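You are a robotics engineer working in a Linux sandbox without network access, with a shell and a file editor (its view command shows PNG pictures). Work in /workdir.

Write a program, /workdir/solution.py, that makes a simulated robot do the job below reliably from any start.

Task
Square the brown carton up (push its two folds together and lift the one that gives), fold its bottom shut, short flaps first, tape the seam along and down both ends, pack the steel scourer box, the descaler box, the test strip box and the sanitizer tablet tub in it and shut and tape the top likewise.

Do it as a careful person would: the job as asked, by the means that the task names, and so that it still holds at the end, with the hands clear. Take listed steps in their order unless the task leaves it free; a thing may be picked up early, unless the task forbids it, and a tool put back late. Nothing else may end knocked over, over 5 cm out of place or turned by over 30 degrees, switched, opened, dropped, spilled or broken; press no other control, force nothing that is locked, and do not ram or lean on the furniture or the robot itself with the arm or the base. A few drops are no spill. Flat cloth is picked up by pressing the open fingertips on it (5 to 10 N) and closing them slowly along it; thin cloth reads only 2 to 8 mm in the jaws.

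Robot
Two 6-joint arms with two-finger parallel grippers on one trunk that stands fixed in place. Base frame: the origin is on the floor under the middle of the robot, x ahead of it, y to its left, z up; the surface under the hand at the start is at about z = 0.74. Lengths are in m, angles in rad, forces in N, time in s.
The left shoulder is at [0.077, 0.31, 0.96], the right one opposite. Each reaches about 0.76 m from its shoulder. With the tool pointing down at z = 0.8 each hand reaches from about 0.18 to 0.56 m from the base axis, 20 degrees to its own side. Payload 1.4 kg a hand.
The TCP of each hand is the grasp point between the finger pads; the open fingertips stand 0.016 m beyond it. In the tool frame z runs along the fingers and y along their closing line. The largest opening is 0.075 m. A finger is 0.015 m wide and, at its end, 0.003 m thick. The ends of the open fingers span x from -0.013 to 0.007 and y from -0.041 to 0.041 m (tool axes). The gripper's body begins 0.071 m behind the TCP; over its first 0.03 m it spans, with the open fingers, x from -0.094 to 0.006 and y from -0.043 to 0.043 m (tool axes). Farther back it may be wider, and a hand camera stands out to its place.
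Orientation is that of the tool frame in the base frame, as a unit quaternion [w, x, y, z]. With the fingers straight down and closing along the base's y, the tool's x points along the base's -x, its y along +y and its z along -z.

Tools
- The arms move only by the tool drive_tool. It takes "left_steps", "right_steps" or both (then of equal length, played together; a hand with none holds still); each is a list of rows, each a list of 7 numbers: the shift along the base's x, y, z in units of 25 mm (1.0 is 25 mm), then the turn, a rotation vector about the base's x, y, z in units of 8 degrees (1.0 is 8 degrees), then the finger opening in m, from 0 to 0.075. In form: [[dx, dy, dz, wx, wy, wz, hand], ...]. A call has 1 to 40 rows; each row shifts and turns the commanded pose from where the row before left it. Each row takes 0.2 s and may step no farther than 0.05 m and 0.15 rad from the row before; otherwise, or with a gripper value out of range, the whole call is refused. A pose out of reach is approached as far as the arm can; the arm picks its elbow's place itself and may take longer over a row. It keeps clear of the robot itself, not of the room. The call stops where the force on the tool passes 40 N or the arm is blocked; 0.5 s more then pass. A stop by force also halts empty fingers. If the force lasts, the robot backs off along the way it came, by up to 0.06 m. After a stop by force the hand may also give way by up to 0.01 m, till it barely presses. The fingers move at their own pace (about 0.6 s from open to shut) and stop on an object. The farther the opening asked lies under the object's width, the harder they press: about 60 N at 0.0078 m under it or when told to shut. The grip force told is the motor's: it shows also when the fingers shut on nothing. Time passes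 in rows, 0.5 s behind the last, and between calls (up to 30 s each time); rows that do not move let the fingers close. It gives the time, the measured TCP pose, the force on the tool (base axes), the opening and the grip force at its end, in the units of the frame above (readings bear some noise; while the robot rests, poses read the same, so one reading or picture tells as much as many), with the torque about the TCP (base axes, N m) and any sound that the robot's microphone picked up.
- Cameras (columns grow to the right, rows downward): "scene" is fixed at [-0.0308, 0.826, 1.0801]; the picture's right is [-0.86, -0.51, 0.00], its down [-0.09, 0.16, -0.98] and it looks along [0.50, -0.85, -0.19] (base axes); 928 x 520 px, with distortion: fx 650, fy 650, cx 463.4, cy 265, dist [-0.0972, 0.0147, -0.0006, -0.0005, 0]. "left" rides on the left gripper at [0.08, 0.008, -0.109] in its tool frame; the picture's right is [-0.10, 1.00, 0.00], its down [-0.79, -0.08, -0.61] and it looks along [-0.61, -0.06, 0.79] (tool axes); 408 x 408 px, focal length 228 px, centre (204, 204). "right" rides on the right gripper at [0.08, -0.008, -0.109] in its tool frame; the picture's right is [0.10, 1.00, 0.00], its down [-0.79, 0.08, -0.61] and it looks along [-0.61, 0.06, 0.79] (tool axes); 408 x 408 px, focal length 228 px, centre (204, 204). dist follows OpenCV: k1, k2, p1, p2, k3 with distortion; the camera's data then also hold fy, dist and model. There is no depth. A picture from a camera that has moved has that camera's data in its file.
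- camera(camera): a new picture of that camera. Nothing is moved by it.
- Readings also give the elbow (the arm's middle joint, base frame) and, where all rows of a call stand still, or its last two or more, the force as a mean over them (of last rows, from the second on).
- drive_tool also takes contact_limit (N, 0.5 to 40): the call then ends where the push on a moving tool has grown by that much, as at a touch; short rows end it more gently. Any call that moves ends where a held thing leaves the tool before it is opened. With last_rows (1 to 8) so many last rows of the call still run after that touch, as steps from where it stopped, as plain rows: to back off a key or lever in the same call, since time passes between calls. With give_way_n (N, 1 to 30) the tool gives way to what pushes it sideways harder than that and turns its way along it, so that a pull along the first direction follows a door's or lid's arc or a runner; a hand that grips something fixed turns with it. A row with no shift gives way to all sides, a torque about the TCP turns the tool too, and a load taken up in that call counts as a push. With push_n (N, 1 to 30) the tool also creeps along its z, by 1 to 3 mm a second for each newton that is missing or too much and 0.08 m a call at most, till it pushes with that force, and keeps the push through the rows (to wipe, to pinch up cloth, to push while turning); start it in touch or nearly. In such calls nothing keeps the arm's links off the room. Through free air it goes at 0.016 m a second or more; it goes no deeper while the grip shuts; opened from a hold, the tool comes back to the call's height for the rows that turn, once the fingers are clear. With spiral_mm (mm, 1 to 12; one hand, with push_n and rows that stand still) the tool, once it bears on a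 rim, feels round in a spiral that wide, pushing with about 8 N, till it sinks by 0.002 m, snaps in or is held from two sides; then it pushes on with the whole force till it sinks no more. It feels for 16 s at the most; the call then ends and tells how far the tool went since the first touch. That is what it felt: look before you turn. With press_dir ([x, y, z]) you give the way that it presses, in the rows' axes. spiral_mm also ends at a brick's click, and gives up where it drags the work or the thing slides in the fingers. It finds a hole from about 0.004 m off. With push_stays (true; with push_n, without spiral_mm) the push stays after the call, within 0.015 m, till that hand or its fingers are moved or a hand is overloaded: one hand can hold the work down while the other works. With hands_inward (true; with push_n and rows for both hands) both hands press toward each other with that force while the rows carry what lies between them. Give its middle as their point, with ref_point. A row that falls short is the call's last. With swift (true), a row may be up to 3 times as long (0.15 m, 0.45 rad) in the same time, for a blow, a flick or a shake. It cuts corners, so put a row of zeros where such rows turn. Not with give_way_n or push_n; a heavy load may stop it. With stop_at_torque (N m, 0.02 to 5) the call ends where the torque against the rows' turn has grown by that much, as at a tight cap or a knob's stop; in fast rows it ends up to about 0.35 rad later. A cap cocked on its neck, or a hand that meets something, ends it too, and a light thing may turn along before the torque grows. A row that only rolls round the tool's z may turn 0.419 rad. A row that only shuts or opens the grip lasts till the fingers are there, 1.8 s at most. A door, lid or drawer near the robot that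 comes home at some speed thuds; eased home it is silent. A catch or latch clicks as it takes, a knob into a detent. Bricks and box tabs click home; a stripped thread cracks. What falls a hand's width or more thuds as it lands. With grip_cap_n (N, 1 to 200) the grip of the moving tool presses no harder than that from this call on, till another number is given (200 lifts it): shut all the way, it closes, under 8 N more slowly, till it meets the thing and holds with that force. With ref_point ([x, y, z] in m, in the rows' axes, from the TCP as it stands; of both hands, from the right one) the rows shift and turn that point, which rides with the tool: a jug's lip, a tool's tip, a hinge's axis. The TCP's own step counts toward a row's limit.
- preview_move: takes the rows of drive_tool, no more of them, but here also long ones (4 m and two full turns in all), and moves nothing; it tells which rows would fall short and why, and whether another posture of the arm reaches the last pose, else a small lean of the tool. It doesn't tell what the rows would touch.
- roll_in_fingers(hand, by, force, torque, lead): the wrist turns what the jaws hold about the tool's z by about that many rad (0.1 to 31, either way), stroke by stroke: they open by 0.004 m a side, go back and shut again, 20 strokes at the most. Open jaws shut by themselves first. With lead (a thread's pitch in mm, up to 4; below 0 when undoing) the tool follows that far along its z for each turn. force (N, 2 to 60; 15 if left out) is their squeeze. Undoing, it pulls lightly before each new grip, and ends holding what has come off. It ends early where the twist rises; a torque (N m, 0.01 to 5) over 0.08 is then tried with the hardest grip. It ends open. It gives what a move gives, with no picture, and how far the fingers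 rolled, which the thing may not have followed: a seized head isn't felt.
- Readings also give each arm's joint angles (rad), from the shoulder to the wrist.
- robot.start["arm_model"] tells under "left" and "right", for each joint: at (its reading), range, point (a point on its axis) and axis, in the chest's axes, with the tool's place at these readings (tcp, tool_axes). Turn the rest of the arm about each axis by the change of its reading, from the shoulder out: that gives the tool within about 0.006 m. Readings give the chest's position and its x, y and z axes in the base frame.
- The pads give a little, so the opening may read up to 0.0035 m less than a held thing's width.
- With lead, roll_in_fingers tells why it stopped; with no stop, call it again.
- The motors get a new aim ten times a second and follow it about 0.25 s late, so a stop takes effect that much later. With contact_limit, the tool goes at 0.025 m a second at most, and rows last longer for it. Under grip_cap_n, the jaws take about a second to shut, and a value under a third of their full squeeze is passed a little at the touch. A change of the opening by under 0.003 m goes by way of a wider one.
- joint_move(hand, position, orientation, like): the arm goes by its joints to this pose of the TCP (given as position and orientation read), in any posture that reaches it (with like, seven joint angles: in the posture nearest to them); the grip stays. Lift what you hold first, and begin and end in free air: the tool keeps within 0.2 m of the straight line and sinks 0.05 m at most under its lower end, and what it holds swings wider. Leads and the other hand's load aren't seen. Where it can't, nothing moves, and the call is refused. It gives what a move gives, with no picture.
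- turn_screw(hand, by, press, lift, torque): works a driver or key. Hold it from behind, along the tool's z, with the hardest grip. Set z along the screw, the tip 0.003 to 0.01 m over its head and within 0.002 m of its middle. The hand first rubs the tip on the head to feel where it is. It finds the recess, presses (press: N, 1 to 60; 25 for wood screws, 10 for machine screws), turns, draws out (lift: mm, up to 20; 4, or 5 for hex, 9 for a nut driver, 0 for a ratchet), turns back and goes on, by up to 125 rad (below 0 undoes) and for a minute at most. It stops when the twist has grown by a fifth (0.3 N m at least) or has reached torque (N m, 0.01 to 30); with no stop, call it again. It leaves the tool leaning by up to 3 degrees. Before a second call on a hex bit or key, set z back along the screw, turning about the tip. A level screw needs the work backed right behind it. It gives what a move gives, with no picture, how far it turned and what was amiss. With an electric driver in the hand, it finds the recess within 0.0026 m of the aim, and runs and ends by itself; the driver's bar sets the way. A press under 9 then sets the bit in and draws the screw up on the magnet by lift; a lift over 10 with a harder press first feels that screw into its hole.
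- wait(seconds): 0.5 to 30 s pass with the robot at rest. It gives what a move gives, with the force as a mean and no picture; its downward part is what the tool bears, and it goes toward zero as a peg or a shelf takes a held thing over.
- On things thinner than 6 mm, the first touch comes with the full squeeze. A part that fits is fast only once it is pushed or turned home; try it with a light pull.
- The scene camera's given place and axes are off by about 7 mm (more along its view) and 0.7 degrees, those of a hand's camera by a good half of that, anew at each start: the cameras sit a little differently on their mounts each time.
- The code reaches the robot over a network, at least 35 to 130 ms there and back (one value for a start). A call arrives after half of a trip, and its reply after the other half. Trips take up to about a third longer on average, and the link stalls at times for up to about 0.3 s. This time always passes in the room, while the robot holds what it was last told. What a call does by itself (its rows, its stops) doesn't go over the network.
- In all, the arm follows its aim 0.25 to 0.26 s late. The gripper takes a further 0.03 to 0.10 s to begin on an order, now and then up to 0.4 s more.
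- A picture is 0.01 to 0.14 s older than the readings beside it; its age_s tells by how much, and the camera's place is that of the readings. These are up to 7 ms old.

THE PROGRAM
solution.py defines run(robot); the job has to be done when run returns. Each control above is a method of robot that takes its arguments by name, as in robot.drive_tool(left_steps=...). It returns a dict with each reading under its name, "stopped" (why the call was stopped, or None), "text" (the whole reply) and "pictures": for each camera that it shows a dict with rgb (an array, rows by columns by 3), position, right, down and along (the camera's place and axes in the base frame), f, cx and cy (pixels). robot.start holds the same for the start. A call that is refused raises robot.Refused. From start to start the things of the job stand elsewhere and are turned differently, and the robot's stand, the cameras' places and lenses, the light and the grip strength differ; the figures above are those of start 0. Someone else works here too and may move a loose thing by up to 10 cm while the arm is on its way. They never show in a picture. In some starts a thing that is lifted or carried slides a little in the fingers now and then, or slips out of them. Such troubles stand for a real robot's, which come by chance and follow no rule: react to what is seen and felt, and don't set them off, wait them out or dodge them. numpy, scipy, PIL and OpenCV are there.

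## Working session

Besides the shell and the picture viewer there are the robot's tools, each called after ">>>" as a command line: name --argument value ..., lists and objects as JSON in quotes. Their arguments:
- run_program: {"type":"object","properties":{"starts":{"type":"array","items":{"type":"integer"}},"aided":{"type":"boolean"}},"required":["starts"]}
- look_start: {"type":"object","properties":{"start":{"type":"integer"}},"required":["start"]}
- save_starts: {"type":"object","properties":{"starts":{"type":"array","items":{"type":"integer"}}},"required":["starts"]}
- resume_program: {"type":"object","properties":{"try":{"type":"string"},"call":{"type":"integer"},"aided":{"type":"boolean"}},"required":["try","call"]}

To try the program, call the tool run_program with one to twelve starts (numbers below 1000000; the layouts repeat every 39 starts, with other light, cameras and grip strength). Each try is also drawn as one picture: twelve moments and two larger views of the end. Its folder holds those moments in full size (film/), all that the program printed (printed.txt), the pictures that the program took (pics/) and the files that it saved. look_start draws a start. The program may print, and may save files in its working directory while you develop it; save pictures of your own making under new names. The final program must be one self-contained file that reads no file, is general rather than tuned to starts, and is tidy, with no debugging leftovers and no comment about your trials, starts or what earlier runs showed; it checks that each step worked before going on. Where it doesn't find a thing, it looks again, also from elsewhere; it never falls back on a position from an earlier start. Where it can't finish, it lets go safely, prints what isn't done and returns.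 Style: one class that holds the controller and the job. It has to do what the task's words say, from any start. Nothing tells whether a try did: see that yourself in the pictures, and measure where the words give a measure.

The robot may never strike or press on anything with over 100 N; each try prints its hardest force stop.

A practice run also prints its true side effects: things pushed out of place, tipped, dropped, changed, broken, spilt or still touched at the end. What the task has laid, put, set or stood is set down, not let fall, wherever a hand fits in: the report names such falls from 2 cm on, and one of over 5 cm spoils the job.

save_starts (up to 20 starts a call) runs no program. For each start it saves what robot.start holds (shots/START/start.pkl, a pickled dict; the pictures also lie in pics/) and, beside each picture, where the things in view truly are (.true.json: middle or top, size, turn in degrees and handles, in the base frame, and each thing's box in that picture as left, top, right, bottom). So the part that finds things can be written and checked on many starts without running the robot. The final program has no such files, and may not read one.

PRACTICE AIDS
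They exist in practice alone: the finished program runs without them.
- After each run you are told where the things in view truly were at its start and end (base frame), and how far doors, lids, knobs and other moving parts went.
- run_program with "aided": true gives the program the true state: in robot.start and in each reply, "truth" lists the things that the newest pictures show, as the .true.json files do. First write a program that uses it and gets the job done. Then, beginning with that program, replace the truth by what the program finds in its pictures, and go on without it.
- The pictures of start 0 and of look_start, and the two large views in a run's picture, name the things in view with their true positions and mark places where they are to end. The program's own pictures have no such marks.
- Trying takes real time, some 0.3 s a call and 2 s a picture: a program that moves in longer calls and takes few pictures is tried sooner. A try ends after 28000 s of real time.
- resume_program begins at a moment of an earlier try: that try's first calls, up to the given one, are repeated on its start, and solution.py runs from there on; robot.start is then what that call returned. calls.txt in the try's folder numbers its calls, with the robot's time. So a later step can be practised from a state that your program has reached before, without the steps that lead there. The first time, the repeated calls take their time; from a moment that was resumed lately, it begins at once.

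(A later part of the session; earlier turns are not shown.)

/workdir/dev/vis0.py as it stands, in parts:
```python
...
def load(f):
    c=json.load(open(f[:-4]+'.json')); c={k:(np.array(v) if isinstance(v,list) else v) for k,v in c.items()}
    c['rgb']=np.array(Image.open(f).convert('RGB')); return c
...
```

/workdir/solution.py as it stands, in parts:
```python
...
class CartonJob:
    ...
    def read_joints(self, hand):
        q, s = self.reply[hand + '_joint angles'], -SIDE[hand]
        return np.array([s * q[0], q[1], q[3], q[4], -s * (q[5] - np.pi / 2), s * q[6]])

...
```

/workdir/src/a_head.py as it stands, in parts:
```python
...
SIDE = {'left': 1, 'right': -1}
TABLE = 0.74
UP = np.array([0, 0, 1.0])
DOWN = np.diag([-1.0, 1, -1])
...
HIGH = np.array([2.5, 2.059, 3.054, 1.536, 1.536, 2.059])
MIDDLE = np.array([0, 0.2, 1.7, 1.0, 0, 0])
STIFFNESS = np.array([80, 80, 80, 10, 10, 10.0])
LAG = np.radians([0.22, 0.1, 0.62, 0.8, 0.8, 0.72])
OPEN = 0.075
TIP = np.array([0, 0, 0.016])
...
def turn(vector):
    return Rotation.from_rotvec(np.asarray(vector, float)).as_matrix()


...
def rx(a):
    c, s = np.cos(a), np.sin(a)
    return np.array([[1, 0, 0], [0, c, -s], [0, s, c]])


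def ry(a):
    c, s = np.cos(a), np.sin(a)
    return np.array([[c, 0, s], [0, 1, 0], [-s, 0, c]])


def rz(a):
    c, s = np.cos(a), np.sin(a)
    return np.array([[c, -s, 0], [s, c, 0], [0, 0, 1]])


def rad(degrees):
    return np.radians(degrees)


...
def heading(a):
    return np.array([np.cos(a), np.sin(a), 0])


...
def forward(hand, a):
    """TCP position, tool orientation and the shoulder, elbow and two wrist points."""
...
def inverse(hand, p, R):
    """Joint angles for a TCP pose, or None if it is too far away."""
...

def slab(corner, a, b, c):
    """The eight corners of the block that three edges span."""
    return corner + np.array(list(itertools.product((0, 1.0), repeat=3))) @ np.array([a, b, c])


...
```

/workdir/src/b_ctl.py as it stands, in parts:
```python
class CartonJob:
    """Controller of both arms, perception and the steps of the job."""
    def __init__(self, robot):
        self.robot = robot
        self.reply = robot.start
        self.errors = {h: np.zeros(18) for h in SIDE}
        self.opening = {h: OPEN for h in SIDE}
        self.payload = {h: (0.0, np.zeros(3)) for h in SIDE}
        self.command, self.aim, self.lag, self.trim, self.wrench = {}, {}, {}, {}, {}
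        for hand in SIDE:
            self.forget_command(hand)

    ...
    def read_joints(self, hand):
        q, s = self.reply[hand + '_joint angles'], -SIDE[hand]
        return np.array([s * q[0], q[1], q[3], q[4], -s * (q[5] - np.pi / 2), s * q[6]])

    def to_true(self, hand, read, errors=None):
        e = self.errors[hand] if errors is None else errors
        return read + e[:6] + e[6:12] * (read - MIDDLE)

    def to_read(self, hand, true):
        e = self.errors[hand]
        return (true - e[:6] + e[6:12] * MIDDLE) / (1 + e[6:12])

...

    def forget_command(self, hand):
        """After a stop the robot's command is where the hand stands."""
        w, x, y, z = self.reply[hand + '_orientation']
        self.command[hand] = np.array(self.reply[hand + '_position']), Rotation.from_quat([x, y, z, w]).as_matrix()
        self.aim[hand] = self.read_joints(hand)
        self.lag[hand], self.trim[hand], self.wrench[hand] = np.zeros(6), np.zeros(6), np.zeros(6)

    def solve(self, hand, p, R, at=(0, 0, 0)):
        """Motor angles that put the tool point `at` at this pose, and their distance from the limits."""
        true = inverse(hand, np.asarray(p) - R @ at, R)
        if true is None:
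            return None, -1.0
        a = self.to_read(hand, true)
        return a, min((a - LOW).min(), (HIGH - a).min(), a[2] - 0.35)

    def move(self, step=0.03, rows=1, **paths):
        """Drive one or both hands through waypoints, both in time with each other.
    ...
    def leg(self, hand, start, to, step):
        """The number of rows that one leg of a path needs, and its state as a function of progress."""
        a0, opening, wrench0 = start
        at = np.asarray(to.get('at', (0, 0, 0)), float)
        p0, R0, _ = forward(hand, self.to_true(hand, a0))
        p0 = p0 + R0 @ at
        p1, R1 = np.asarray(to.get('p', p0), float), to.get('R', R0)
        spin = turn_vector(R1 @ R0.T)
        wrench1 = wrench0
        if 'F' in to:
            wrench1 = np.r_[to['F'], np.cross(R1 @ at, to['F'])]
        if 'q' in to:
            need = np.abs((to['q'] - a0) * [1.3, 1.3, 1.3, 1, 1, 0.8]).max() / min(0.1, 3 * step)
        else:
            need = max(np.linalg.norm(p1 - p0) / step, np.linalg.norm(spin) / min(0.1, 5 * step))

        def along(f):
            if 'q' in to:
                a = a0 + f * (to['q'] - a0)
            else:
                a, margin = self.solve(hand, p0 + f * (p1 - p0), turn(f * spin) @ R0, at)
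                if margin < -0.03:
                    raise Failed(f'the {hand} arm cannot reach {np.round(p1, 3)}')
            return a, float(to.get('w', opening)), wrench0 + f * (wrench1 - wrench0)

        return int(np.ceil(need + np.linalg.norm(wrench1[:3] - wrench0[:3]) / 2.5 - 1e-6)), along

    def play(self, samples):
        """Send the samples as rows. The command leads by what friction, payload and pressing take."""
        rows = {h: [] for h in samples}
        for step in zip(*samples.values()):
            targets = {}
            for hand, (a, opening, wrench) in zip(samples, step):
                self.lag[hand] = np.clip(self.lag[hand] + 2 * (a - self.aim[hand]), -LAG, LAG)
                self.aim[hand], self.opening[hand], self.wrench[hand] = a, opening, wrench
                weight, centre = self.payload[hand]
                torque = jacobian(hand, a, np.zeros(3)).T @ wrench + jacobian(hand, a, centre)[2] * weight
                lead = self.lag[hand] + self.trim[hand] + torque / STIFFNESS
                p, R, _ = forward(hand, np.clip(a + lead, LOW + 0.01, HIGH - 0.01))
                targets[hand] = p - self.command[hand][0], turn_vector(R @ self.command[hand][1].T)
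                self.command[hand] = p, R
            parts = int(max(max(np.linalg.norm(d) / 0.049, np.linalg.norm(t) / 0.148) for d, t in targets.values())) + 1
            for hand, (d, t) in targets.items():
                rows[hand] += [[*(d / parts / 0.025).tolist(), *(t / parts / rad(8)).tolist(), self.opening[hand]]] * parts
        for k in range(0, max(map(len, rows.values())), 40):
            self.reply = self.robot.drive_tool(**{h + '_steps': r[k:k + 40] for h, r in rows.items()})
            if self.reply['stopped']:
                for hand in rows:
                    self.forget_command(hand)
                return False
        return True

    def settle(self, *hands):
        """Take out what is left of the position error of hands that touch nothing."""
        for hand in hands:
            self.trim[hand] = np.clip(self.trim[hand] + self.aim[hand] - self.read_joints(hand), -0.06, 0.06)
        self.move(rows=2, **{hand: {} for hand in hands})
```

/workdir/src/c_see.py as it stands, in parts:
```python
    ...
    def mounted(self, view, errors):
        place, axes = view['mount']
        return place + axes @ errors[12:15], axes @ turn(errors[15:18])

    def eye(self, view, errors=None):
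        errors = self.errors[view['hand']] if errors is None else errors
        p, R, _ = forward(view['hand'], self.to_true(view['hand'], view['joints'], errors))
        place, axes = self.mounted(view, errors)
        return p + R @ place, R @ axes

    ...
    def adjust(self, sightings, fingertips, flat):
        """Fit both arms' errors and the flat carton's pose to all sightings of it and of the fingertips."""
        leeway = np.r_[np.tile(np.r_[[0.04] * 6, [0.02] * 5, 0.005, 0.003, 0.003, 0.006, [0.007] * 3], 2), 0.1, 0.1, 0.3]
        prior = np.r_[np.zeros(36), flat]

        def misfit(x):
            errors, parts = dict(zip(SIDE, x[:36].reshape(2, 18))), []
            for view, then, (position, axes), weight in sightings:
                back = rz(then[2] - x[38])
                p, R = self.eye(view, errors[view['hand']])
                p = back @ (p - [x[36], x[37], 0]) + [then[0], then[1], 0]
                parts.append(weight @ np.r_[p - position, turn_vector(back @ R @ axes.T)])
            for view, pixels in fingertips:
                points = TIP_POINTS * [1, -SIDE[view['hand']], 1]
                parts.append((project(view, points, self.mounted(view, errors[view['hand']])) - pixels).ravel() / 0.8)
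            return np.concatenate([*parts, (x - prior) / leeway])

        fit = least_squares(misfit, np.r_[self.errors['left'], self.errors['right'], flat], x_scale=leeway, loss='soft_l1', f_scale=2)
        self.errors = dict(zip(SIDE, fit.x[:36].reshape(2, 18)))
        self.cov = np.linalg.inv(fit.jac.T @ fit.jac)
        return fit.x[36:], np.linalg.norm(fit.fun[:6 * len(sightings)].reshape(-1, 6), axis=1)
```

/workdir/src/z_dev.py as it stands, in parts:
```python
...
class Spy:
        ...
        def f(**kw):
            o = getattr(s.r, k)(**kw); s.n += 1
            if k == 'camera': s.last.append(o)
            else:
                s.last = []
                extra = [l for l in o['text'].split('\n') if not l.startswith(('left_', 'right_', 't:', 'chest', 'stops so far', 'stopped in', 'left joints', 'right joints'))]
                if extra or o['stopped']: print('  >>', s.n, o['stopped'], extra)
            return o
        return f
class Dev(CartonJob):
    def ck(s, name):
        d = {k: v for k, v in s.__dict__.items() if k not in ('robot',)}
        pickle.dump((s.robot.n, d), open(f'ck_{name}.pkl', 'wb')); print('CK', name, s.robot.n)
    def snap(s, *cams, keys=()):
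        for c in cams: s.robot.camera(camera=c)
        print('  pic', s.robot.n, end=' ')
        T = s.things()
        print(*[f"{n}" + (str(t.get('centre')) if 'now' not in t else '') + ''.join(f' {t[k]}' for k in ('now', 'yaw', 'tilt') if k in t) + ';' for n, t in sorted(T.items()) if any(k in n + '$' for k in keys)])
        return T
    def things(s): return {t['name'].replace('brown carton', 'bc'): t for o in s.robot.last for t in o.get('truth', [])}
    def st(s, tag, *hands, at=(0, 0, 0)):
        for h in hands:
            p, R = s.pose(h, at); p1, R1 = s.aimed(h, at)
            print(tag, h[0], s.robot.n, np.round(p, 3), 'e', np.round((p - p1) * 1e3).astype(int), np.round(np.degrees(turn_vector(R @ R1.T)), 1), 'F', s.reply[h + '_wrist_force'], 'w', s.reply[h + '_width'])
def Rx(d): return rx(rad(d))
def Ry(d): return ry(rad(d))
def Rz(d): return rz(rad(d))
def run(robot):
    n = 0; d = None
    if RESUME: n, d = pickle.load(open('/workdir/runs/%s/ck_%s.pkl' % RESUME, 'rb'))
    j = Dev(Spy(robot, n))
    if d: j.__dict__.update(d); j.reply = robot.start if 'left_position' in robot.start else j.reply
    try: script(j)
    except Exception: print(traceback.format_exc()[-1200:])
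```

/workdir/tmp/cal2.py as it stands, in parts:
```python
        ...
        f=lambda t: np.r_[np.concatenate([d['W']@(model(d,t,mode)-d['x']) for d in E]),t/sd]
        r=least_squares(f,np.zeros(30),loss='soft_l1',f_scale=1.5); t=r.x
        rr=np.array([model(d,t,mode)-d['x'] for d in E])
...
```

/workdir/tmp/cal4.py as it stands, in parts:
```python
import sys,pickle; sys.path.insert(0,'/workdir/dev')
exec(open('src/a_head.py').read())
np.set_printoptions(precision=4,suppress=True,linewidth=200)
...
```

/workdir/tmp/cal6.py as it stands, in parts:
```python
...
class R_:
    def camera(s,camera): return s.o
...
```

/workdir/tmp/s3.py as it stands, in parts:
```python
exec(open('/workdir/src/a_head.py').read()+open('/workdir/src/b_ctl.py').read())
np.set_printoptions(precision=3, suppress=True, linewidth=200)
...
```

```bash
cd /workdir; python3 - <<'E'
s=open('src/b_ctl.py').read()
s=s.replace("self.errors = {h: np.zeros(18) for h in SIDE}","self.errors = {h: np.zeros(15) for h in SIDE}\n        self.first_joints = {h: self.read_joints(h) for h in SIDE}")
a=s.index("    def to_true("); b=s.index("    def forget_command")
s=s[:a]+'''    def place(self, hand, joints, at=(0, 0, 0), errors=None):
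        """Where the tool point `at` truly is at these motor angles, and the tool's orientation."""
        errors = self.errors[hand] if errors is None else errors
        p, R, _ = forward(hand, joints + errors[:6])
        return p + R @ at + errors[6:9], R

    def pose(self, hand, at=(0, 0, 0)):
        return self.place(hand, self.read_joints(hand), at)

    def aimed(self, hand, at=(0, 0, 0)):
        return self.place(hand, self.aim[hand], at)

'''+s[b:]
s=s.replace('''true = inverse(hand, np.asarray(p) - R @ at, R)''','''true = inverse(hand, np.asarray(p) - R @ at - self.errors[hand][6:9], R)''')
s=s.replace("a = self.to_read(hand, true)","a = true - self.errors[hand][:6]")
s=s.replace('''        p0, R0, _ = forward(hand, self.to_true(hand, a0))
        p0 = p0 + R0 @ at
''','''        p0, R0 = self.place(hand, a0, at)
''')
s=s.replace('''                self.lag[hand] = np.clip(self.lag[hand] + 2 * (a - self.aim[hand]), -LAG, LAG)
''','''                change = a - self.aim[hand]
                wanted = np.sign(change) * friction(a) - self.lag[hand]
                self.lag[hand] += np.clip(wanted, -3 * np.abs(change), 3 * np.abs(change))
''')
s=s.replace("lead = self.lag[hand] + self.trim[hand] + torque / STIFFNESS","lead = self.lag[hand] + torque / STIFFNESS")
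s=s.replace("self.command, self.aim, self.lag, self.trim, self.wrench = {}, {}, {}, {}, {}","self.command, self.aim, self.lag, self.wrench = {}, {}, {}, {}")
s=s.replace("self.lag[hand], self.trim[hand], self.wrench[hand] = np.zeros(6), np.zeros(6), np.zeros(6)","self.lag[hand], self.wrench[hand] = np.zeros(6), np.zeros(6)")
s=s[:s.index("    def settle")]+'''    def settle(self, *hands, within=0.001, tries=5):
        """Take out what friction leaves of the position error of hands that touch nothing."""
        for _ in range(tries):
            off = [h for h in hands if np.linalg.norm(self.pose(h, TIP)[0] - self.aimed(h, TIP)[0]) > within]
            if not off:
                break
            for hand in off:
                error = self.aim[hand] - self.read_joints(hand)
                way = np.sign(error)
                lag = way * np.maximum(way * (self.lag[hand] + error), 0.75 * friction(self.aim[hand]))
                self.lag[hand] = np.where(np.abs(error) * LEVER > within / 2, np.clip(lag, -0.08, 0.08), self.lag[hand])
            self.move(**{hand: {} for hand in off})
'''
open('src/b_ctl.py','w').write(s)
s=open('src/a_head.py').read()
s=s.replace("MIDDLE = np.array([0, 0.2, 1.7, 1.0, 0, 0])\n","LEVER = np.array([0.45, 0.45, 0.35, 0.25, 0.18, 0.06])\n")
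s=s.replace('''def slab(''','''def friction(a):
    """How far each joint lags behind its command. The shoulder's friction grows with its load."""
    reach = 0.264 * np.sin(a[1]) + 0.252 * np.sin(a[1] + a[2] - 0.24)
    return LAG + [0, rad(2.6) * abs(reach), 0, 0, 0, 0]


def slab(''')
open('src/a_head.py','w').write(s)
s=open('src/c_see.py').read()
s=s.replace("errors[12:15], axes @ turn(errors[15:18])","errors[9:12], axes @ turn(errors[12:15])")
s=s.replace("p, R, _ = forward(view['hand'], self.to_true(view['hand'], view['joints'], errors))","p, R = self.place(view['hand'], view['joints'], errors=errors)")
s=s.replace("np.tile(np.r_[[0.04] * 6, [0.02] * 5, 0.005, 0.003, 0.003, 0.006, [0.007] * 3], 2)","np.tile(np.r_[[0.012] * 3, [0.04] * 3, [0.03] * 3, 0.004, 0.004, 0.006, [0.007] * 3], 2)")
s=s.replace("np.zeros(36)","np.zeros(30)").replace("x[:36].reshape(2, 18)","x[:30].reshape(2, 15)").replace("x[38]","x[32]").replace("x[36], x[37]","x[30], x[31]").replace("fit.x[36:]","fit.x[30:]")
s=s.replace('''            return np.concatenate([*parts''','''            for hand, joints in self.first_joints.items():
                parts.append((self.place(hand, joints, errors=errors[hand])[0] - forward(hand, joints)[0]) / [0.004, 0.004, 0.003])
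            return np.concatenate([*parts''')
open('src/c_see.py','w').write(s)
E
cat > tmp/cal5.py <<'E'
import sys,pickle,time; sys.path.insert(0,'/workdir/dev')
exec(''.join(open(f'src/{n}.py').read() for n in ('a_head','b_ctl','c_see')))
np.set_printoptions(precision=1,suppress=True,linewidth=200)
D=pickle.load(open('tmp/cal6.pkl','rb'))
class R_: pass
def A(*x): return np.array(x,float)
ERR={}
for s,(S,F,flat) in D.items():
    r=R_(); r.start=pickle.load(open(f'shots/{s}/start.pkl','rb')); j=CartonJob(r)
    for sub in (S[1::4],S[2::4],S):
        j.errors={h:np.zeros(15) for h in SIDE}
        x,res=j.adjust(sub,F[::4],flat); print(s,'flat err',(x-flat)*[1e3,1e3,57.3],'res',np.median(res).round(1),res.max().round(1),*[np.degrees(e[:6]) for e in j.errors.values()])
    ERR[s]=j.errors
    if s==8:
        old={'left':rad([.5,.6,.4,-.8,-1.2,.3,.06,-.05,-.09,.14,.02,-.03]),'right':rad([-1.1,2.5,-3.3,4.1,2.1,-1.8,-1.27,-2.63,-1.37,-1.68,-.1,.1])}
        for h,at,p,R in (('right',A(0,-.0375,.016),A(.396,-.473,.744),rx(rad(20))@DOWN),('left',TIP,A(.39,-.035,.737),rx(rad(-30))@ry(rad(-22))@DOWN),('right',TIP*0,A(.329,-.557,.764),ry(rad(-25))@DOWN)):
            e=old[h]; a=(inverse(h,p-R@at,R)-e[:6]+e[6:]*A(0,.2,1.7,1,0,0))/(1+e[6:]); print(h,j.place(h,a,at)[0]*1e3)
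pickle.dump(ERR,open('tmp/err.pkl','wb'))
E
python3 tmp/cal5.py
```

```text
8 flat err [2.4 1.7 0.2] res 3.1 7.1 [ 0.7  0.3  0.4 -0.4 -1.   0.1] [-0.6 -0.5  0.3  2.8  2.  -1.4]
8 flat err [ 1.9 -0.3 -1.7] res 3.8 32.5 [ 1.5 -0.3 -0.2 -0.2 -1.5  3. ] [-2.6 -0.4 -0.1  3.1  1.9 -1.3]
8 flat err [1.8 2.1 0.1] res 3.1 43.2 [ 0.8  0.4  0.2 -0.6 -1.2  0.2] [-0.8 -0.7  0.5  2.9  2.1 -1.5]
right [ 398.3 -467.3  736.4]
left [389.5 -31.8 739.3]
right [ 330.9 -548.7  758.2]
3 flat err [-0.5  2.1 -0.3] res 2.6 4.8 [-0.7  0.1  0.4 -0.3  2.4 -0. ] [ 0.2 -0.1  0.8  2.8 -1.6 -2.4]
3 flat err [-0.2  1.1 -0.4] res 2.8 3.7 [ 0.   1.1  0.7 -1.1  1.7  0.9] [-1.   0.3  0.2  2.9 -1.4 -3.7]
3 flat err [-0.   2.1 -0.5] res 3.2 4.8 [-0.2  0.7  1.  -1.2  1.7  0.6] [-0.2 -0.4  0.3  3.5 -1.4 -2.7]
5 flat err [-2.2 -2.6 -1. ] res 2.8 6.9 [ 0.1 -0.2  0.4  1.5 -0.1  3.9] [-0.6  0.3  0.8 -0.3 -2.2 -1.2]
5 flat err [-2.2 -1.7 -0.6] res 2.6 4.0 [-0.2 -0.1  0.6  1.3 -0.1  3.7] [-0.1 -0.6  0.2  1.  -2.2 -1. ]
5 flat err [-3.4 -1.8 -0.7] res 2.7 9.1 [-0.1 -0.2  0.7  1.3 -0.1  3.8] [-0.3  0.   0.7  0.  -2.1 -0.7]
```

```bash
cd /workdir; sed -n '/^RESUME/,$p' runs/018_start8/solution.py
cat > tmp/common.py <<'E'
def cal(j,s=8): j.errors=pickle.load(open('/workdir/tmp/err.pkl','rb'))[s]
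def A(*x): return np.array(x,float)
ROLL=A(.028,.0075,0); ROLLER=A(.1405,-.05,0)
E
```

```text
RESUME=None
def script(j):
    cal8(j)
    # probe both tables
    R=Rz(-45)@Ry(-20)@DOWN
    for p in ([.30,-.72],[.30,-.49]):
        j.move(right=dict(p=[*p,.88],R=R,w=0,at=TIP))
        j.move(right=dict(p=[*p,.77],at=TIP)); j.move(right=dict(p=[*p,.735],at=TIP,F=[0,0,-4]),step=.006); j.st('touch','right',at=TIP)
        j.move(right=dict(p=[*p,.88],at=TIP,F=[0,0,0]))
    g=A(.399,-.54,.769); G=Rz(0); H=A(-.07,-.017,-.005); T=Ry(-25)@DOWN
    j.move(right=dict(p=g+G@H+[-.02,0,.1],R=G@T,w=.06)); j.settle('right')
    j.move(right=dict(p=g+G@H),step=.015); j.st('at','right'); j.snap('right',keys=['gun'])
    j.move(right=dict(w=0),rows=2); j.st('shut','right'); j.snap('right',keys=['gun'])
    j.move(right=dict(p=g+G@H+[0,0,.05]),step=.01); j.st('lift','right'); j.robot.wait(seconds=1); j.snap('right','scene',keys=['gun'])
    G2=Rz(35); g2=g+G@ROLL+[0,-.035,0]-G2@ROLL
    j.move(right=dict(p=g2+G2@H+[0,0,.05],R=G2@T),step=.015); j.st('turn','right')
    j.move(right=dict(p=g2+G2@H),step=.008); j.st('down','right')
    j.move(right=dict(w=.06),rows=2); j.move(right=dict(p=g2+G2@H+[-.02,0,.13])); j.snap('right','scene',keys=['gun']); print(g2)
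    j.ck('gunturned')
```

```bash
cd /workdir; cat tmp/common.py - <<'E' | ./b.sh
RESUME=None
def script(j):
    cal(j)
    j.move(right=dict(p=[.50,-.22,.90],R=Ry(-35)@Rz(180)@DOWN@Rz(0)) if 0 else dict(p=[.47,-.24,.93],R=Ry(-95)@DOWN)); j.snap('right')
    g=A(.399,-.54,.769); G=Rz(0); H=A(-.07,-.017,-.005); T=Ry(-25)@DOWN
    j.move(right=dict(p=g+G@H+[-.02,0,.1],R=G@T,w=.06))
    j.move(right=dict(p=g+G@H),step=.015); j.st('at','right'); j.settle('right'); j.st('at','right')
    j.move(right=dict(w=0),rows=2); j.st('shut','right'); j.snap('right',keys=['gun'])
    j.move(right=dict(p=g+G@H+[0,0,.05]),step=.01)
    G2=Rz(35); g2=g+G@ROLL+[0,-.035,0]-G2@ROLL
    j.move(right=dict(p=g2+G2@H+[0,0,.05],R=G2@T),step=.015)
    j.move(right=dict(p=g2+G2@H),step=.008); j.st('down','right')
    j.move(right=dict(w=.06),rows=2); j.move(right=dict(p=g2+G2@H+[-.02,0,.13])); j.snap('right',keys=['gun']); print(g2)
    j.ck('gunturned')
    OT=A(.005,-.0375,.016); x=.39
    RL=Rx(-30)@Ry(-22)@DOWN; RR=Rx(20)@DOWN
    j.move(right=dict(p=[x,-.475,.785],R=RR,w=OPEN,at=OT),left=dict(p=[x,-.036,.79],R=RL,w=0,at=TIP))
    j.move(right=dict(p=[x,-.475,.736],at=OT),left=dict(p=[x,-.036,.736],at=TIP),step=.005)
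    j.st('touch','right',at=OT); j.st('touch','left',at=TIP)
    j.move(right=dict(F=[0,0,-3],at=OT),left=dict(F=[0,0,-4],at=TIP))
    j.st('touch','right',at=OT); j.st('touch','left',at=TIP)
    z0=.74
    yC=-.455
    for dz in (.005,.008,.011):
        j.move(right=dict(p=[x,yC-.012,z0+dz],at=OT,F=[0,0,0]),step=.005); j.settle('right',within=.0007); j.st('hover','right',at=OT)
        j.move(right=dict(p=[x,yC+.008,z0+dz],at=OT),step=.004); a=j.pose('right',OT)[0]
        j.move(right=dict(F=[0,7,0],at=OT)); b=j.pose('right',OT)[0]; yC=b[1]
        j.move(right=dict(p=[x,yC,z0+dz],F=[0,12,0],at=OT),left=dict(F=[0,-10,-5],at=TIP)); c=j.pose('right',OT)[0]
        j.move(right=dict(p=[x,yC,z0+dz+.012],at=OT),step=.005)
        print('dz',dz,np.round(a-[0,0,z0],4),np.round(b-[0,0,z0],4),np.round(c-[0,0,z0],4),end=' ')
        for F in (14,18,22):
            ok=j.move(right=[dict(F=[0,F,0],at=OT),{},{}],left=dict(F=[0,-F+2,-5],at=TIP))
            j.robot.camera(camera='right'); T=j.things(); print('%.0fN:%.1f'%(-j.reply['right_wrist_force'][1],180-T['bc back wall']['now']),end=' ')
            if T['bc back wall']['now']<175 or not ok: break
        print(j.robot.n,np.round(j.pose('right',OT)[0]-[0,0,z0],4),np.round(j.pose('left',TIP)[0],4),T['bc back wall']['centre'])
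        if not ok: break
        j.move(right=dict(F=[0,3,0],at=OT),left=dict(F=[0,0,-4],at=TIP))
        j.move(right=[dict(p=[x,yC,z0+dz],at=OT),dict(p=[x,yC-.015,z0+dz],at=OT,F=[0,0,0])],step=.01)
E
```

```text
(no output)
```

>>> run_program --starts '[8]' --aided true

```text
start 8: the program ran to its end; ended at 0 s after 0 calls; force stops 0; side effects: none; picture: runs/025_start8/film.png
truly, at the start (base frame, m): brown carton middle [0.39, -0.165, 0.742], turned -90.0 degrees; steel scourer box middle [0.263, 0.018, 0.762], turned 106.0 degrees; brown carton inside top [0.34, -0.165, 0.828], turned -90.0 degrees; descaler box middle [0.454, 0.034, 0.758], turned -130.0 degrees; test strip box middle [0.321, 0.119, 0.753], turned -21.0 degrees; sanitizer tablet tub middle [0.557, 0.027, 0.762], turned -147.0 degrees; brown carton front bottom flap middle [0.291, -0.165, 0.742], turned to 0.0 degrees (shut 90.0, open 0.0); brown carton left bottom flap middle [0.295, -0.13, 0.749], turned to 0.0 degrees (shut 90.0, open 0.0); brown carton back bottom flap middle [0.291, -0.335, 0.752], turned to 0.0 degrees (shut 90.0, open 0.0); brown carton left wall middle [0.39, -0.13, 0.749], turned to 2.0 degrees (shut 90.0, open 0.0); brown carton back wall middle [0.39, -0.335, 0.752], turned to 178.0 degrees (shut 90.0, open 0.0); brown carton front top flap middle [0.489, -0.165, 0.742], turned to 0.0 degrees (shut 90.0, open 0.0); brown carton left top flap middle [0.485, -0.13, 0.749], turned to 0.0 degrees (shut 90.0, open 0.0); brown carton back top flap middle [0.489, -0.335, 0.752], turned to 0.0 degrees (shut 90.0, open 0.0); blue tea towel middle [0.382, 0.302, 0.764], its own corners [[0.32, 0.398, 0.742], [0.338, 0.267, 0.741], [0.362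, 0.2, 0.742], [0.518, 0.381, 0.742]], 27% lying open; red tape gun middle [0.399, -0.54, 0.769], turned 0.0 degrees
truly, at the end (base frame, m): brown carton middle [0.39, -0.165, 0.742], turned -90.0 degrees; steel scourer box middle [0.263, 0.018, 0.762], turned 106.0 degrees; brown carton inside top [0.34, -0.165, 0.828], turned -90.0 degrees; descaler box middle [0.454, 0.034, 0.758], turned -130.0 degrees; test strip box middle [0.321, 0.119, 0.753], turned -21.0 degrees; sanitizer tablet tub middle [0.557, 0.027, 0.762], turned -147.0 degrees; brown carton front bottom flap middle [0.291, -0.165, 0.742], turned to 0.0 degrees (shut 90.0, open 0.0); brown carton left bottom flap middle [0.295, -0.13, 0.749], turned to 0.0 degrees (shut 90.0, open 0.0); brown carton back bottom flap middle [0.291, -0.335, 0.752], turned to 0.0 degrees (shut 90.0, open 0.0); brown carton left wall middle [0.39, -0.13, 0.749], turned to 2.0 degrees (shut 90.0, open 0.0); brown carton back wall middle [0.39, -0.335, 0.752], turned to 178.0 degrees (shut 90.0, open 0.0); brown carton front top flap middle [0.489, -0.165, 0.742], turned to 0.0 degrees (shut 90.0, open 0.0); brown carton left top flap middle [0.485, -0.13, 0.749], turned to 0.0 degrees (shut 90.0, open 0.0); brown carton back top flap middle [0.489, -0.335, 0.752], turned to 0.0 degrees (shut 90.0, open 0.0); blue tea towel middle [0.382, 0.302, 0.764], its own corners [[0.32, 0.398, 0.742], [0.338, 0.267, 0.741], [0.362, 0.2, 0.742], [0.518, 0.381, 0.742]], 27% lying open; red tape gun middle [0.399, -0.54, 0.769], turned 0.0 degrees
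truly, parts that move: brown carton front bottom flap turns from 90 (shut) to 0 (open) degrees: 0 at the start, 0 to 0 on the way, 0 at the end; brown carton left bottom flap turns from 90 (shut) to 0 (open) degrees: 0 at the start, 0 to 0 on the way, 0 at the end; brown carton back bottom flap turns from 90 (shut) to 0 (open) degrees: 0 at the start, 0 to 0 on the way, 0 at the end; brown carton left wall turns from 90 (shut) to 0 (open) degrees: 2 at the start, 2 to 2 on the way, 2 at the end; brown carton back wall turns from 90 (shut) to 0 (open) degrees: 178 at the start, 178 to 178 on the way, 178 at the end; brown carton front top flap turns from 90 (shut) to 0 (open) degrees: 0 at the start, 0 to 0 on the way, 0 at the end; brown carton left top flap turns from 90 (shut) to 0 (open) degrees: 0 at the start, 0 to 0 on the way, 0 at the end; brown carton back top flap turns from 90 (shut) to 0 (open) degrees: 0 at the start, 0 to 0 on the way, 0 at the end
Traceback (most recent call last):
  File "solution.py", line 487, in run
    try: script(j)
         ~~~~~~^^^
  File "solution.py", line 495, in script
    j.move(right=dict(p=[.50,-.22,.90],R=Ry(-35)@Rz(180)@DOWN@Rz(0)) if 0 else dict(p=[.47,-.24,.93],R=Ry(-95)@DOWN)); j.snap('right')
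    ~~~~~~^^^^^^^^^^^^^^^^^^^^^^^^^^^^^^^^^^^^^^^^^^^^^^^^^^^^^^^^^^^^^^^^^^^^^^^^^^^^^^^^^^^^^^^^^^^^^^^^^^^^^^^^^^^
  File "solution.py", line 303, in move
    samples[h] += [along((i + 1) / count) for i in range(count)]
                   ~~~~~^^^^^^^^^^^^^^^^^
  File "solution.py", line 328, in along
    raise Failed(f'the {hand} arm cannot reach {np.round(p1, 3)}')
<run_path>.Failed: the right arm cannot reach [ 0.47 -0.24  0.93]
```

```bash
cd /workdir; cat > dry.py <<'E'
# kinematic dry run of solution.py: hands go exactly where they are aimed
import pickle,sys,os,io,contextlib,numpy as np
G={}; exec(compile(open('/workdir/solution.py').read(),'solution.py','exec'),G); os.chdir('/workdir/tmp')
class Any(dict):
    def __missing__(s,k): return {'now':90.,'centre':[.39,-.25,.8],'yaw':-90,'tilt':0}
class Fake:
    Refused=RuntimeError; n=0; rows=0; low={'left':(9,0),'right':(9,0)}
    def __init__(s): s.start=pickle.load(open('/workdir/shots/%s/start.pkl'%(sys.argv[1] if len(sys.argv)>1 else 8),'rb'))
    def state(s):
        o=dict(s.start,stopped=None,text='')
        for h,sd in G['SIDE'].items():
            a=J.aim[h]; g=-sd; o[h+'_joint angles']=[g*a[0],a[1],0,a[2],a[3],np.pi/2-g*a[4],g*a[5]]; o[h+'_width']=J.opening[h]
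            m=min((a-G['LOW']).min(),(G['HIGH']-a).min(),a[2]-.35)
            if m<s.low[h][0]: s.low[h]=(round(m,2),J.robot.n,np.degrees(a).round())
        return o
    def drive_tool(s,**k): s.n+=1; s.rows+=max(len(v) for n,v in k.items() if 'steps' in n); return s.state()
    def wait(s,**k): return s.state()
    def camera(s,camera): return s.start
r=Fake(); n=0; d=None
if G['RESUME']: n,d=pickle.load(open('/workdir/runs/%s/ck_%s.pkl'%G['RESUME'],'rb'))
J=G['Dev'](G['Spy'](r,n)); J.things=lambda: Any(); J.dry=True
if d: J.__dict__.update(d)
try:
    with contextlib.redirect_stdout(io.StringIO()): G['script'](J)
    print('dry ok',r.n,'calls',round(r.rows*.2+r.n*.6),'s',r.low)
except Exception as e:
    import traceback; print('DRY FAIL',repr(e),[(f.lineno,f.name) for f in traceback.extract_tb(e.__traceback__)][1:4]); L=open('/workdir/solution.py').read().split('\n'); print(L[[f for f in traceback.extract_tb(e.__traceback__) if f.name=='script'][0].lineno-1][:160])
E
cat > b.sh <<'E'
#!/bin/bash
# ./b.sh <<E (RESUME=..., def script(j)) E  -> solution.py, then dry run
cat > tmp/script.py; cat src/[a-y]_*.py src/z_dev.py tmp/common.py tmp/script.py > solution.py; python3 dry.py $1
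E
sed -i "s/^class Dev(CartonJob):/class Dev(CartonJob):\n    dry = False/; s/print(traceback.format_exc()\[-1200:\])/print(traceback.format_exc()[-400:])/" src/z_dev.py
sed -n '/^RESUME/,$p' solution.py | sed 's/j.move(right=dict(p=\[.50,-.22,.90\].*j.snap(.right.)/j.move(right=dict(p=[.52,-.24,.87],R=Ry(-55)@DOWN)); j.snap("right")/' > tmp/x.py; ./b.sh < tmp/x.py
```

```text
DRY FAIL PicklingError("Can't pickle <function <lambda> at 0x7f815cdee660>: attribute lookup <lambda> on __main__ failed") [(506, 'script'), (468, 'ck')]
    j.ck('gunturned')
```

```bash
cd /workdir; sed -i "s/J.dry=True/J.dry=True; J.ck=lambda n: 0/" dry.py; ./b.sh < tmp/x.py
```

```text
dry ok 36 calls 57 s {'left': (np.float64(0.11), 10, array([-45.,  19.,  79.,  82.,  -1., -45.])), 'right': (np.float64(0.34), 10, array([-56.,  39.,  70.,  69.,  23., -90.]))}
```

>>> run_program --starts '[8]' --aided true

```text
start 8: the program ran to its end; ended at 79 s after 68 calls; force stops 0; side effects: carton is still touched; picture: runs/026_start8/film.png
truly, at the start (base frame, m): brown carton middle [0.39, -0.165, 0.742], turned -90.0 degrees; steel scourer box middle [0.263, 0.018, 0.762], turned 106.0 degrees; brown carton inside top [0.34, -0.165, 0.828], turned -90.0 degrees; descaler box middle [0.454, 0.034, 0.758], turned -130.0 degrees; test strip box middle [0.321, 0.119, 0.753], turned -21.0 degrees; sanitizer tablet tub middle [0.557, 0.027, 0.762], turned -147.0 degrees; brown carton front bottom flap middle [0.291, -0.165, 0.742], turned to 0.0 degrees (shut 90.0, open 0.0); brown carton left bottom flap middle [0.295, -0.13, 0.749], turned to 0.0 degrees (shut 90.0, open 0.0); brown carton back bottom flap middle [0.291, -0.335, 0.752], turned to 0.0 degrees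 (shut 90.0, open 0.0); brown carton left wall middle [0.39, -0.13, 0.749], turned to 2.0 degrees (shut 90.0, open 0.0); brown carton back wall middle [0.39, -0.335, 0.752], turned to 178.0 degrees (shut 90.0, open 0.0); brown carton front top flap middle [0.489, -0.165, 0.742], turned to 0.0 degrees (shut 90.0, open 0.0); brown carton left top flap middle [0.485, -0.13, 0.749], turned to 0.0 degrees (shut 90.0, open 0.0); brown carton back top flap middle [0.489, -0.335, 0.752], turned to 0.0 degrees (shut 90.0, open 0.0); blue tea towel middle [0.382, 0.302, 0.764], its own corners [[0.32, 0.398, 0.742], [0.338, 0.267, 0.741], [0.362, 0.2, 0.742], [0.518, 0.381, 0.742]], 27% lying open; red tape gun middle [0.399, -0.54, 0.769], turned 0.0 degrees
truly, at the end (base frame, m): brown carton middle [0.391, -0.162, 0.742], turned -89.0 degrees; steel scourer box middle [0.263, 0.018, 0.762], turned 106.0 degrees; brown carton inside top [0.341, -0.163, 0.828], turned -89.0 degrees; descaler box middle [0.454, 0.034, 0.758], turned -130.0 degrees; test strip box middle [0.321, 0.119, 0.753], turned -21.0 degrees; sanitizer tablet tub middle [0.557, 0.027, 0.762], turned -147.0 degrees; brown carton right wall middle [0.393, -0.367, 0.745], turned to 2.0 degrees (shut 90.0, open 0.0); brown carton left wall middle [0.39, -0.127, 0.749], turned to 2.0 degrees (shut 90.0, open 0.0); brown carton back wall middle [0.393, -0.332, 0.752], turned to 178.0 degrees (shut 90.0, open 0.0); brown carton right top flap middle [0.488, -0.366, 0.745], turned to -0.0 degrees (shut 90.0, open 0.0); brown carton right bottom flap middle [0.299, -0.368, 0.745], turned to -0.0 degrees (shut 90.0, open 0.0); brown carton left bottom flap middle [0.295, -0.128, 0.749], turned to 0.0 degrees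 (shut 90.0, open 0.0); brown carton left top flap middle [0.485, -0.126, 0.749], turned to 0.0 degrees (shut 90.0, open 0.0); brown carton back top flap middle [0.492, -0.331, 0.752], turned to 0.0 degrees (shut 90.0, open 0.0); brown carton back bottom flap middle [0.294, -0.333, 0.752], turned to 0.0 degrees (shut 90.0, open 0.0); red tape gun middle [0.408, -0.592, 0.769], turned 35.0 degrees
truly, parts that move: brown carton front bottom flap turns from 90 (shut) to 0 (open) degrees: 0 at the start, 0 to 0 on the way, 0 at the end; brown carton left bottom flap turns from 90 (shut) to 0 (open) degrees: 0 at the start, 0 to 0 on the way, 0 at the end; brown carton back bottom flap turns from 90 (shut) to 0 (open) degrees: 0 at the start, 0 to 0 on the way, 0 at the end; brown carton left wall turns from 90 (shut) to 0 (open) degrees: 2 at the start, 2 to 7.5 on the way, 2 at the end; brown carton back wall turns from 90 (shut) to 0 (open) degrees: 178 at the start, 172.5 to 178 on the way, 178 at the end; brown carton front top flap turns from 90 (shut) to 0 (open) degrees: 0 at the start, 0 to 0 on the way, 0 at the end; brown carton left top flap turns from 90 (shut) to 0 (open) degrees: 0 at the start, 0 to 0 on the way, 0 at the end; brown carton back top flap turns from 90 (shut) to 0 (open) degrees: 0 at the start, 0 to 0 on the way, 0 at the end
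  pic 2 
at r 4 [ 0.327 -0.557  0.764] e [-2  0  0] [ 0.4  0.5 -0. ] F [-0.4, -0.8, 1.3] w 0.06
at r 9 [ 0.33  -0.559  0.765] e [ 1 -2  1] [-0.  -0.3 -0.3] F [2.2, -2.0, -0.5] w 0.06
shut r 10 [ 0.329 -0.559  0.765] e [ 0 -2  1] [-0.1 -0.1 -0.4] F [2.5, -0.5, -0.3] w 0.0218
  pic 11 red tape gun[0.399, -0.541, 0.769] 0.0 0;
down r 14 [ 0.362 -0.645  0.765] e [ 2 -2  1] [-0.3 -0.3  0.5] F [0.6, 0.0, 2.8] w 0.0218
  pic 17 red tape gun[0.408, -0.59, 0.769] 36.0 0;
[ 0.4084 -0.5897  0.769 ]
CK gunturned 17
touch r 19 [ 0.392 -0.471  0.739] e [2 4 3] [ 0.8 -0.2 -0.2] F [0.6, 1.2, 2.4] w 0.0746
touch l 19 [ 0.388 -0.035  0.741] e [-2  1  5] [-0.4  0.7 -0.2] F [-1.8, 2.5, 7.3] w 0.0
touch r 20 [ 0.393 -0.471  0.737] e [3 4 1] [ 0.7 -0.4 -0.2] F [0.3, -0.4, 5.5] w 0.0746
touch l 20 [ 0.387 -0.035  0.74 ] e [-3  1  4] [-0.2  0.9 -0.2] F [-2.1, 3.3, 10.8] w 0.0
hover r 24 [ 0.39  -0.467  0.745] e [0 0 0] [ 0.  -0.  -0.4] F [0.6, -0.5, -2.6] w 0.0749
dz 0.005 [ 0.3887 -0.4497  0.0029] [ 0.3886 -0.4447  0.0031] [ 0.3882 -0.4423  0.0029] 14N:2.0 18N:2.0 22N:2.0 34 [ 0.3914 -0.4389  0.0192] [ 0.3867 -0.0426  0.7433] [0.394, -0.33, 0.763]
hover r 42 [ 0.391 -0.457  0.749] e [1 0 1] [ 0.1 -0.  -0. ] F [-0.2, -0.6, -0.5] w 0.0749
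dz 0.008 [ 0.3927 -0.4472  0.0058] [ 0.3928 -0.4454  0.0057] [ 0.3913 -0.4443  0.0082] 13N:2.0 17N:2.0 21N:7.5 52 [ 0.3875 -0.44    0.022 ] [ 0.3874 -0.0431  0.7439] [0.393, -0.33, 0.768]
hover r 60 [ 0.389 -0.458  0.752] e [-1  0  1] [ 0.  -0.  -0.1] F [-3.2, 2.1, 0.2] w 0.0749
dz 0.011 [ 0.3918 -0.4483  0.0091] [ 0.3922 -0.4449  0.0088] [ 0.3916 -0.4446  0.0132] 12N:7.0 66 [ 0.3892 -0.4427  0.0241] [ 0.3875 -0.0409  0.7423] [0.394, -0.33, 0.766]
```

```bash
cd /workdir
python3 - <<'E'
import sys,glob; sys.path.insert(0,'dev')
from vis0 import *
f=sorted(glob.glob('runs/026_start8/pics/*right.png'))[1]; c=load(f); im=c['rgb']
g=sorted(glob.glob('runs/017_start8/pics/*.png'))
cv2.imwrite('tmp/a.png',cv2.resize(im[::-1,::-1,::-1],None,fx=2.5,fy=2.5,interpolation=cv2.INTER_CUBIC))
E
```

```text
(no output)
```

View /workdir/tmp/a.png

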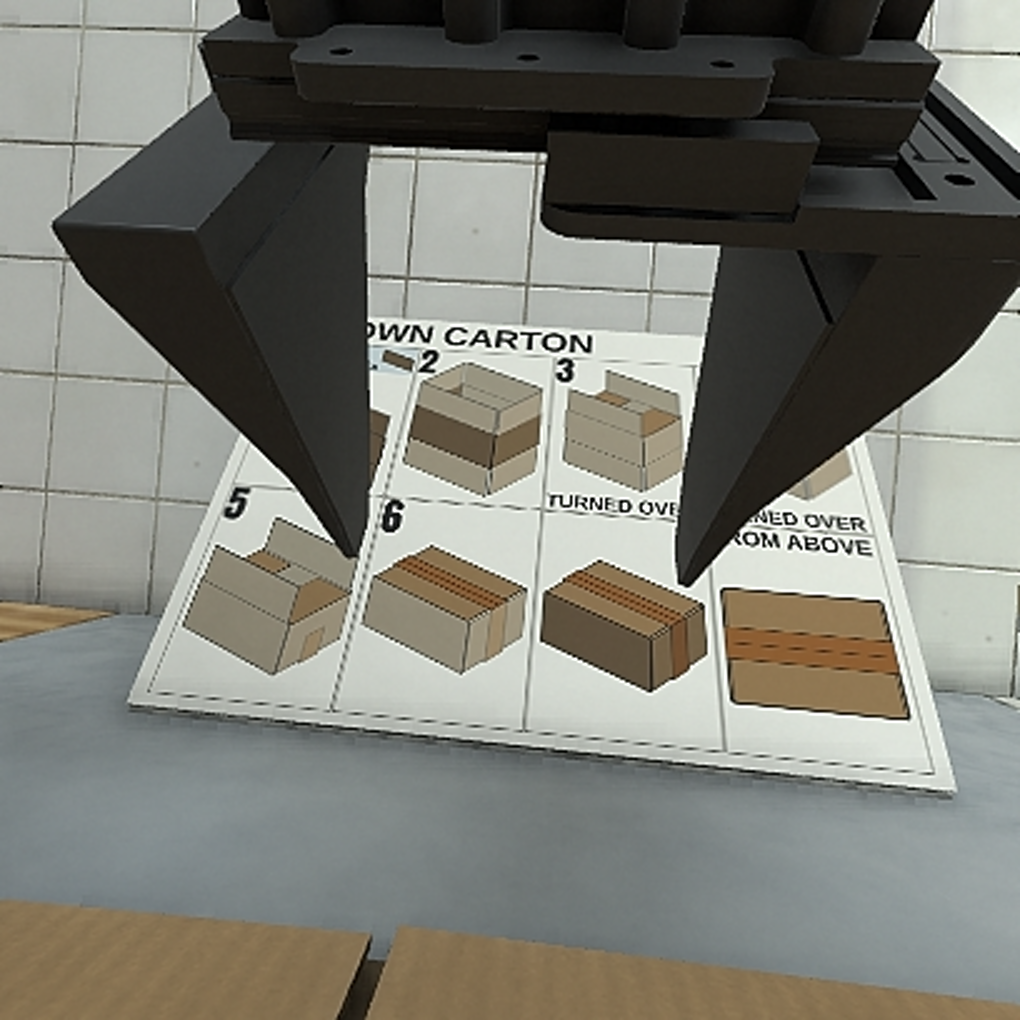

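```bash
cd /workdir; ./b.sh <<'E'
RESUME=('026_start8','gunturned')
def script(j):
    m=A(.39,-.25,TABLE); yaw=rad(-90); u=heading(yaw); Q=rz(yaw+np.pi/2)
    OT=A(.005,-.0375,.016); RL=Q@Rx(-30)@Ry(-22)@DOWN; RR=Q@Rx(20)@DOWN
    P=lambda s,h: m+s*u+h*UP
    j.move(right=dict(p=P(.222,.045),R=RR,w=OPEN,at=OT),left=dict(p=P(-.214,.05),R=RL,w=0,at=TIP))
    j.move(right=dict(p=P(.222,-.004),at=OT),left=dict(p=P(-.214,-.004),at=TIP),step=.005)
    dz=j.pose('right',OT)[0][2]-TABLE; print(dz)
    j.move(right=dict(p=P(.210,dz+.0115),at=OT),left=dict(F=[0,0,-3],at=TIP),step=.005); j.settle('right',within=.0007)
    j.move(right=dict(p=P(.19,dz+.0115),at=OT),step=.004); j.st('contact','right',at=OT)
    j.move(right=dict(F=-7*u,at=OT)); c=j.pose('right',OT)[0]; a=j.pose('left',TIP)[0]; a[2]=.736
    B=c-.17*A(*u[:2]*np.cos(.035),.035)
    def fold(th,shift=0,Fr=None,Ft=None):
        t=rad(th); r=np.cos(t)*u+np.sin(t)*UP; tan=-np.sin(t)*u+np.cos(t)*UP
        Ft=(.1+.25*min(th/60,1))/.17 if Ft is None else Ft
        Fr=np.interp(th,[2,10,22,35,50,70],[17,17,13,9,7,5]) if Fr is None else Fr
        F=Ft*tan-Fr*r
        return dict(p=B+.17*r+shift*u,F=F,at=OT),dict(p=a+shift*u+(.012*UP if shift else 0),F=-(F@u)*u*.9-3*UP*(not shift),at=TIP)
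    def go(*ws,step=.01,left=True):
        ok=j.move(right=[w[0] for w in ws],**(dict(left=[w[1] for w in ws]) if left else {}),step=step)
        j.snap('right',keys=['back wall']); j.st('','right',at=OT); return ok
    go(fold(2),fold(7),step=.005)
    go(*[fold(t) for t in (12,22,35,50,60,70)])
    go(fold(70,.001),fold(70,.085),fold(80,.085),fold(92,.085))
    j.move(left=[dict(p=a+.06*u+.03*UP,F=[0,0,0],at=TIP),dict(p=a-.08*u+.15*UP,at=TIP)])
    j.ck('ninety')
    for top in (130,145,158):
        go(*[fold(t,.085) for t in np.linspace(100,top,6)],left=False)
        go(*[fold(t,.085,3,1) for t in np.linspace(top,65 if top<140 else 80,8)],left=False)
        j.move(right=dict(p=j.aimed('right',OT)[0]+.012*u+.01*UP,F=[0,0,0],at=OT)); T=j.snap('right',keys=['back wall'])
        th=180-T['bc back wall']['now']; B=np.array(T['bc back wall']['centre'])+.12*u-.17*(np.cos(rad(th))*u+np.sin(rad(th))*UP)-.085*u-.002*UP
        j.move(right=fold(th,.085,3,0)[0],step=.005); j.move(right=[fold(t,.085)[0] for t in np.linspace(th,95,4)],step=.01)
E
```

```text
dry ok 24 calls 75 s {'left': (np.float64(1.02), 52, array([-29.,  12., 117.,  16., -12., -39.])), 'right': (np.float64(0.17), 33, array([-24.,  33.,  75.,  78.,  16., -25.]))}
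```

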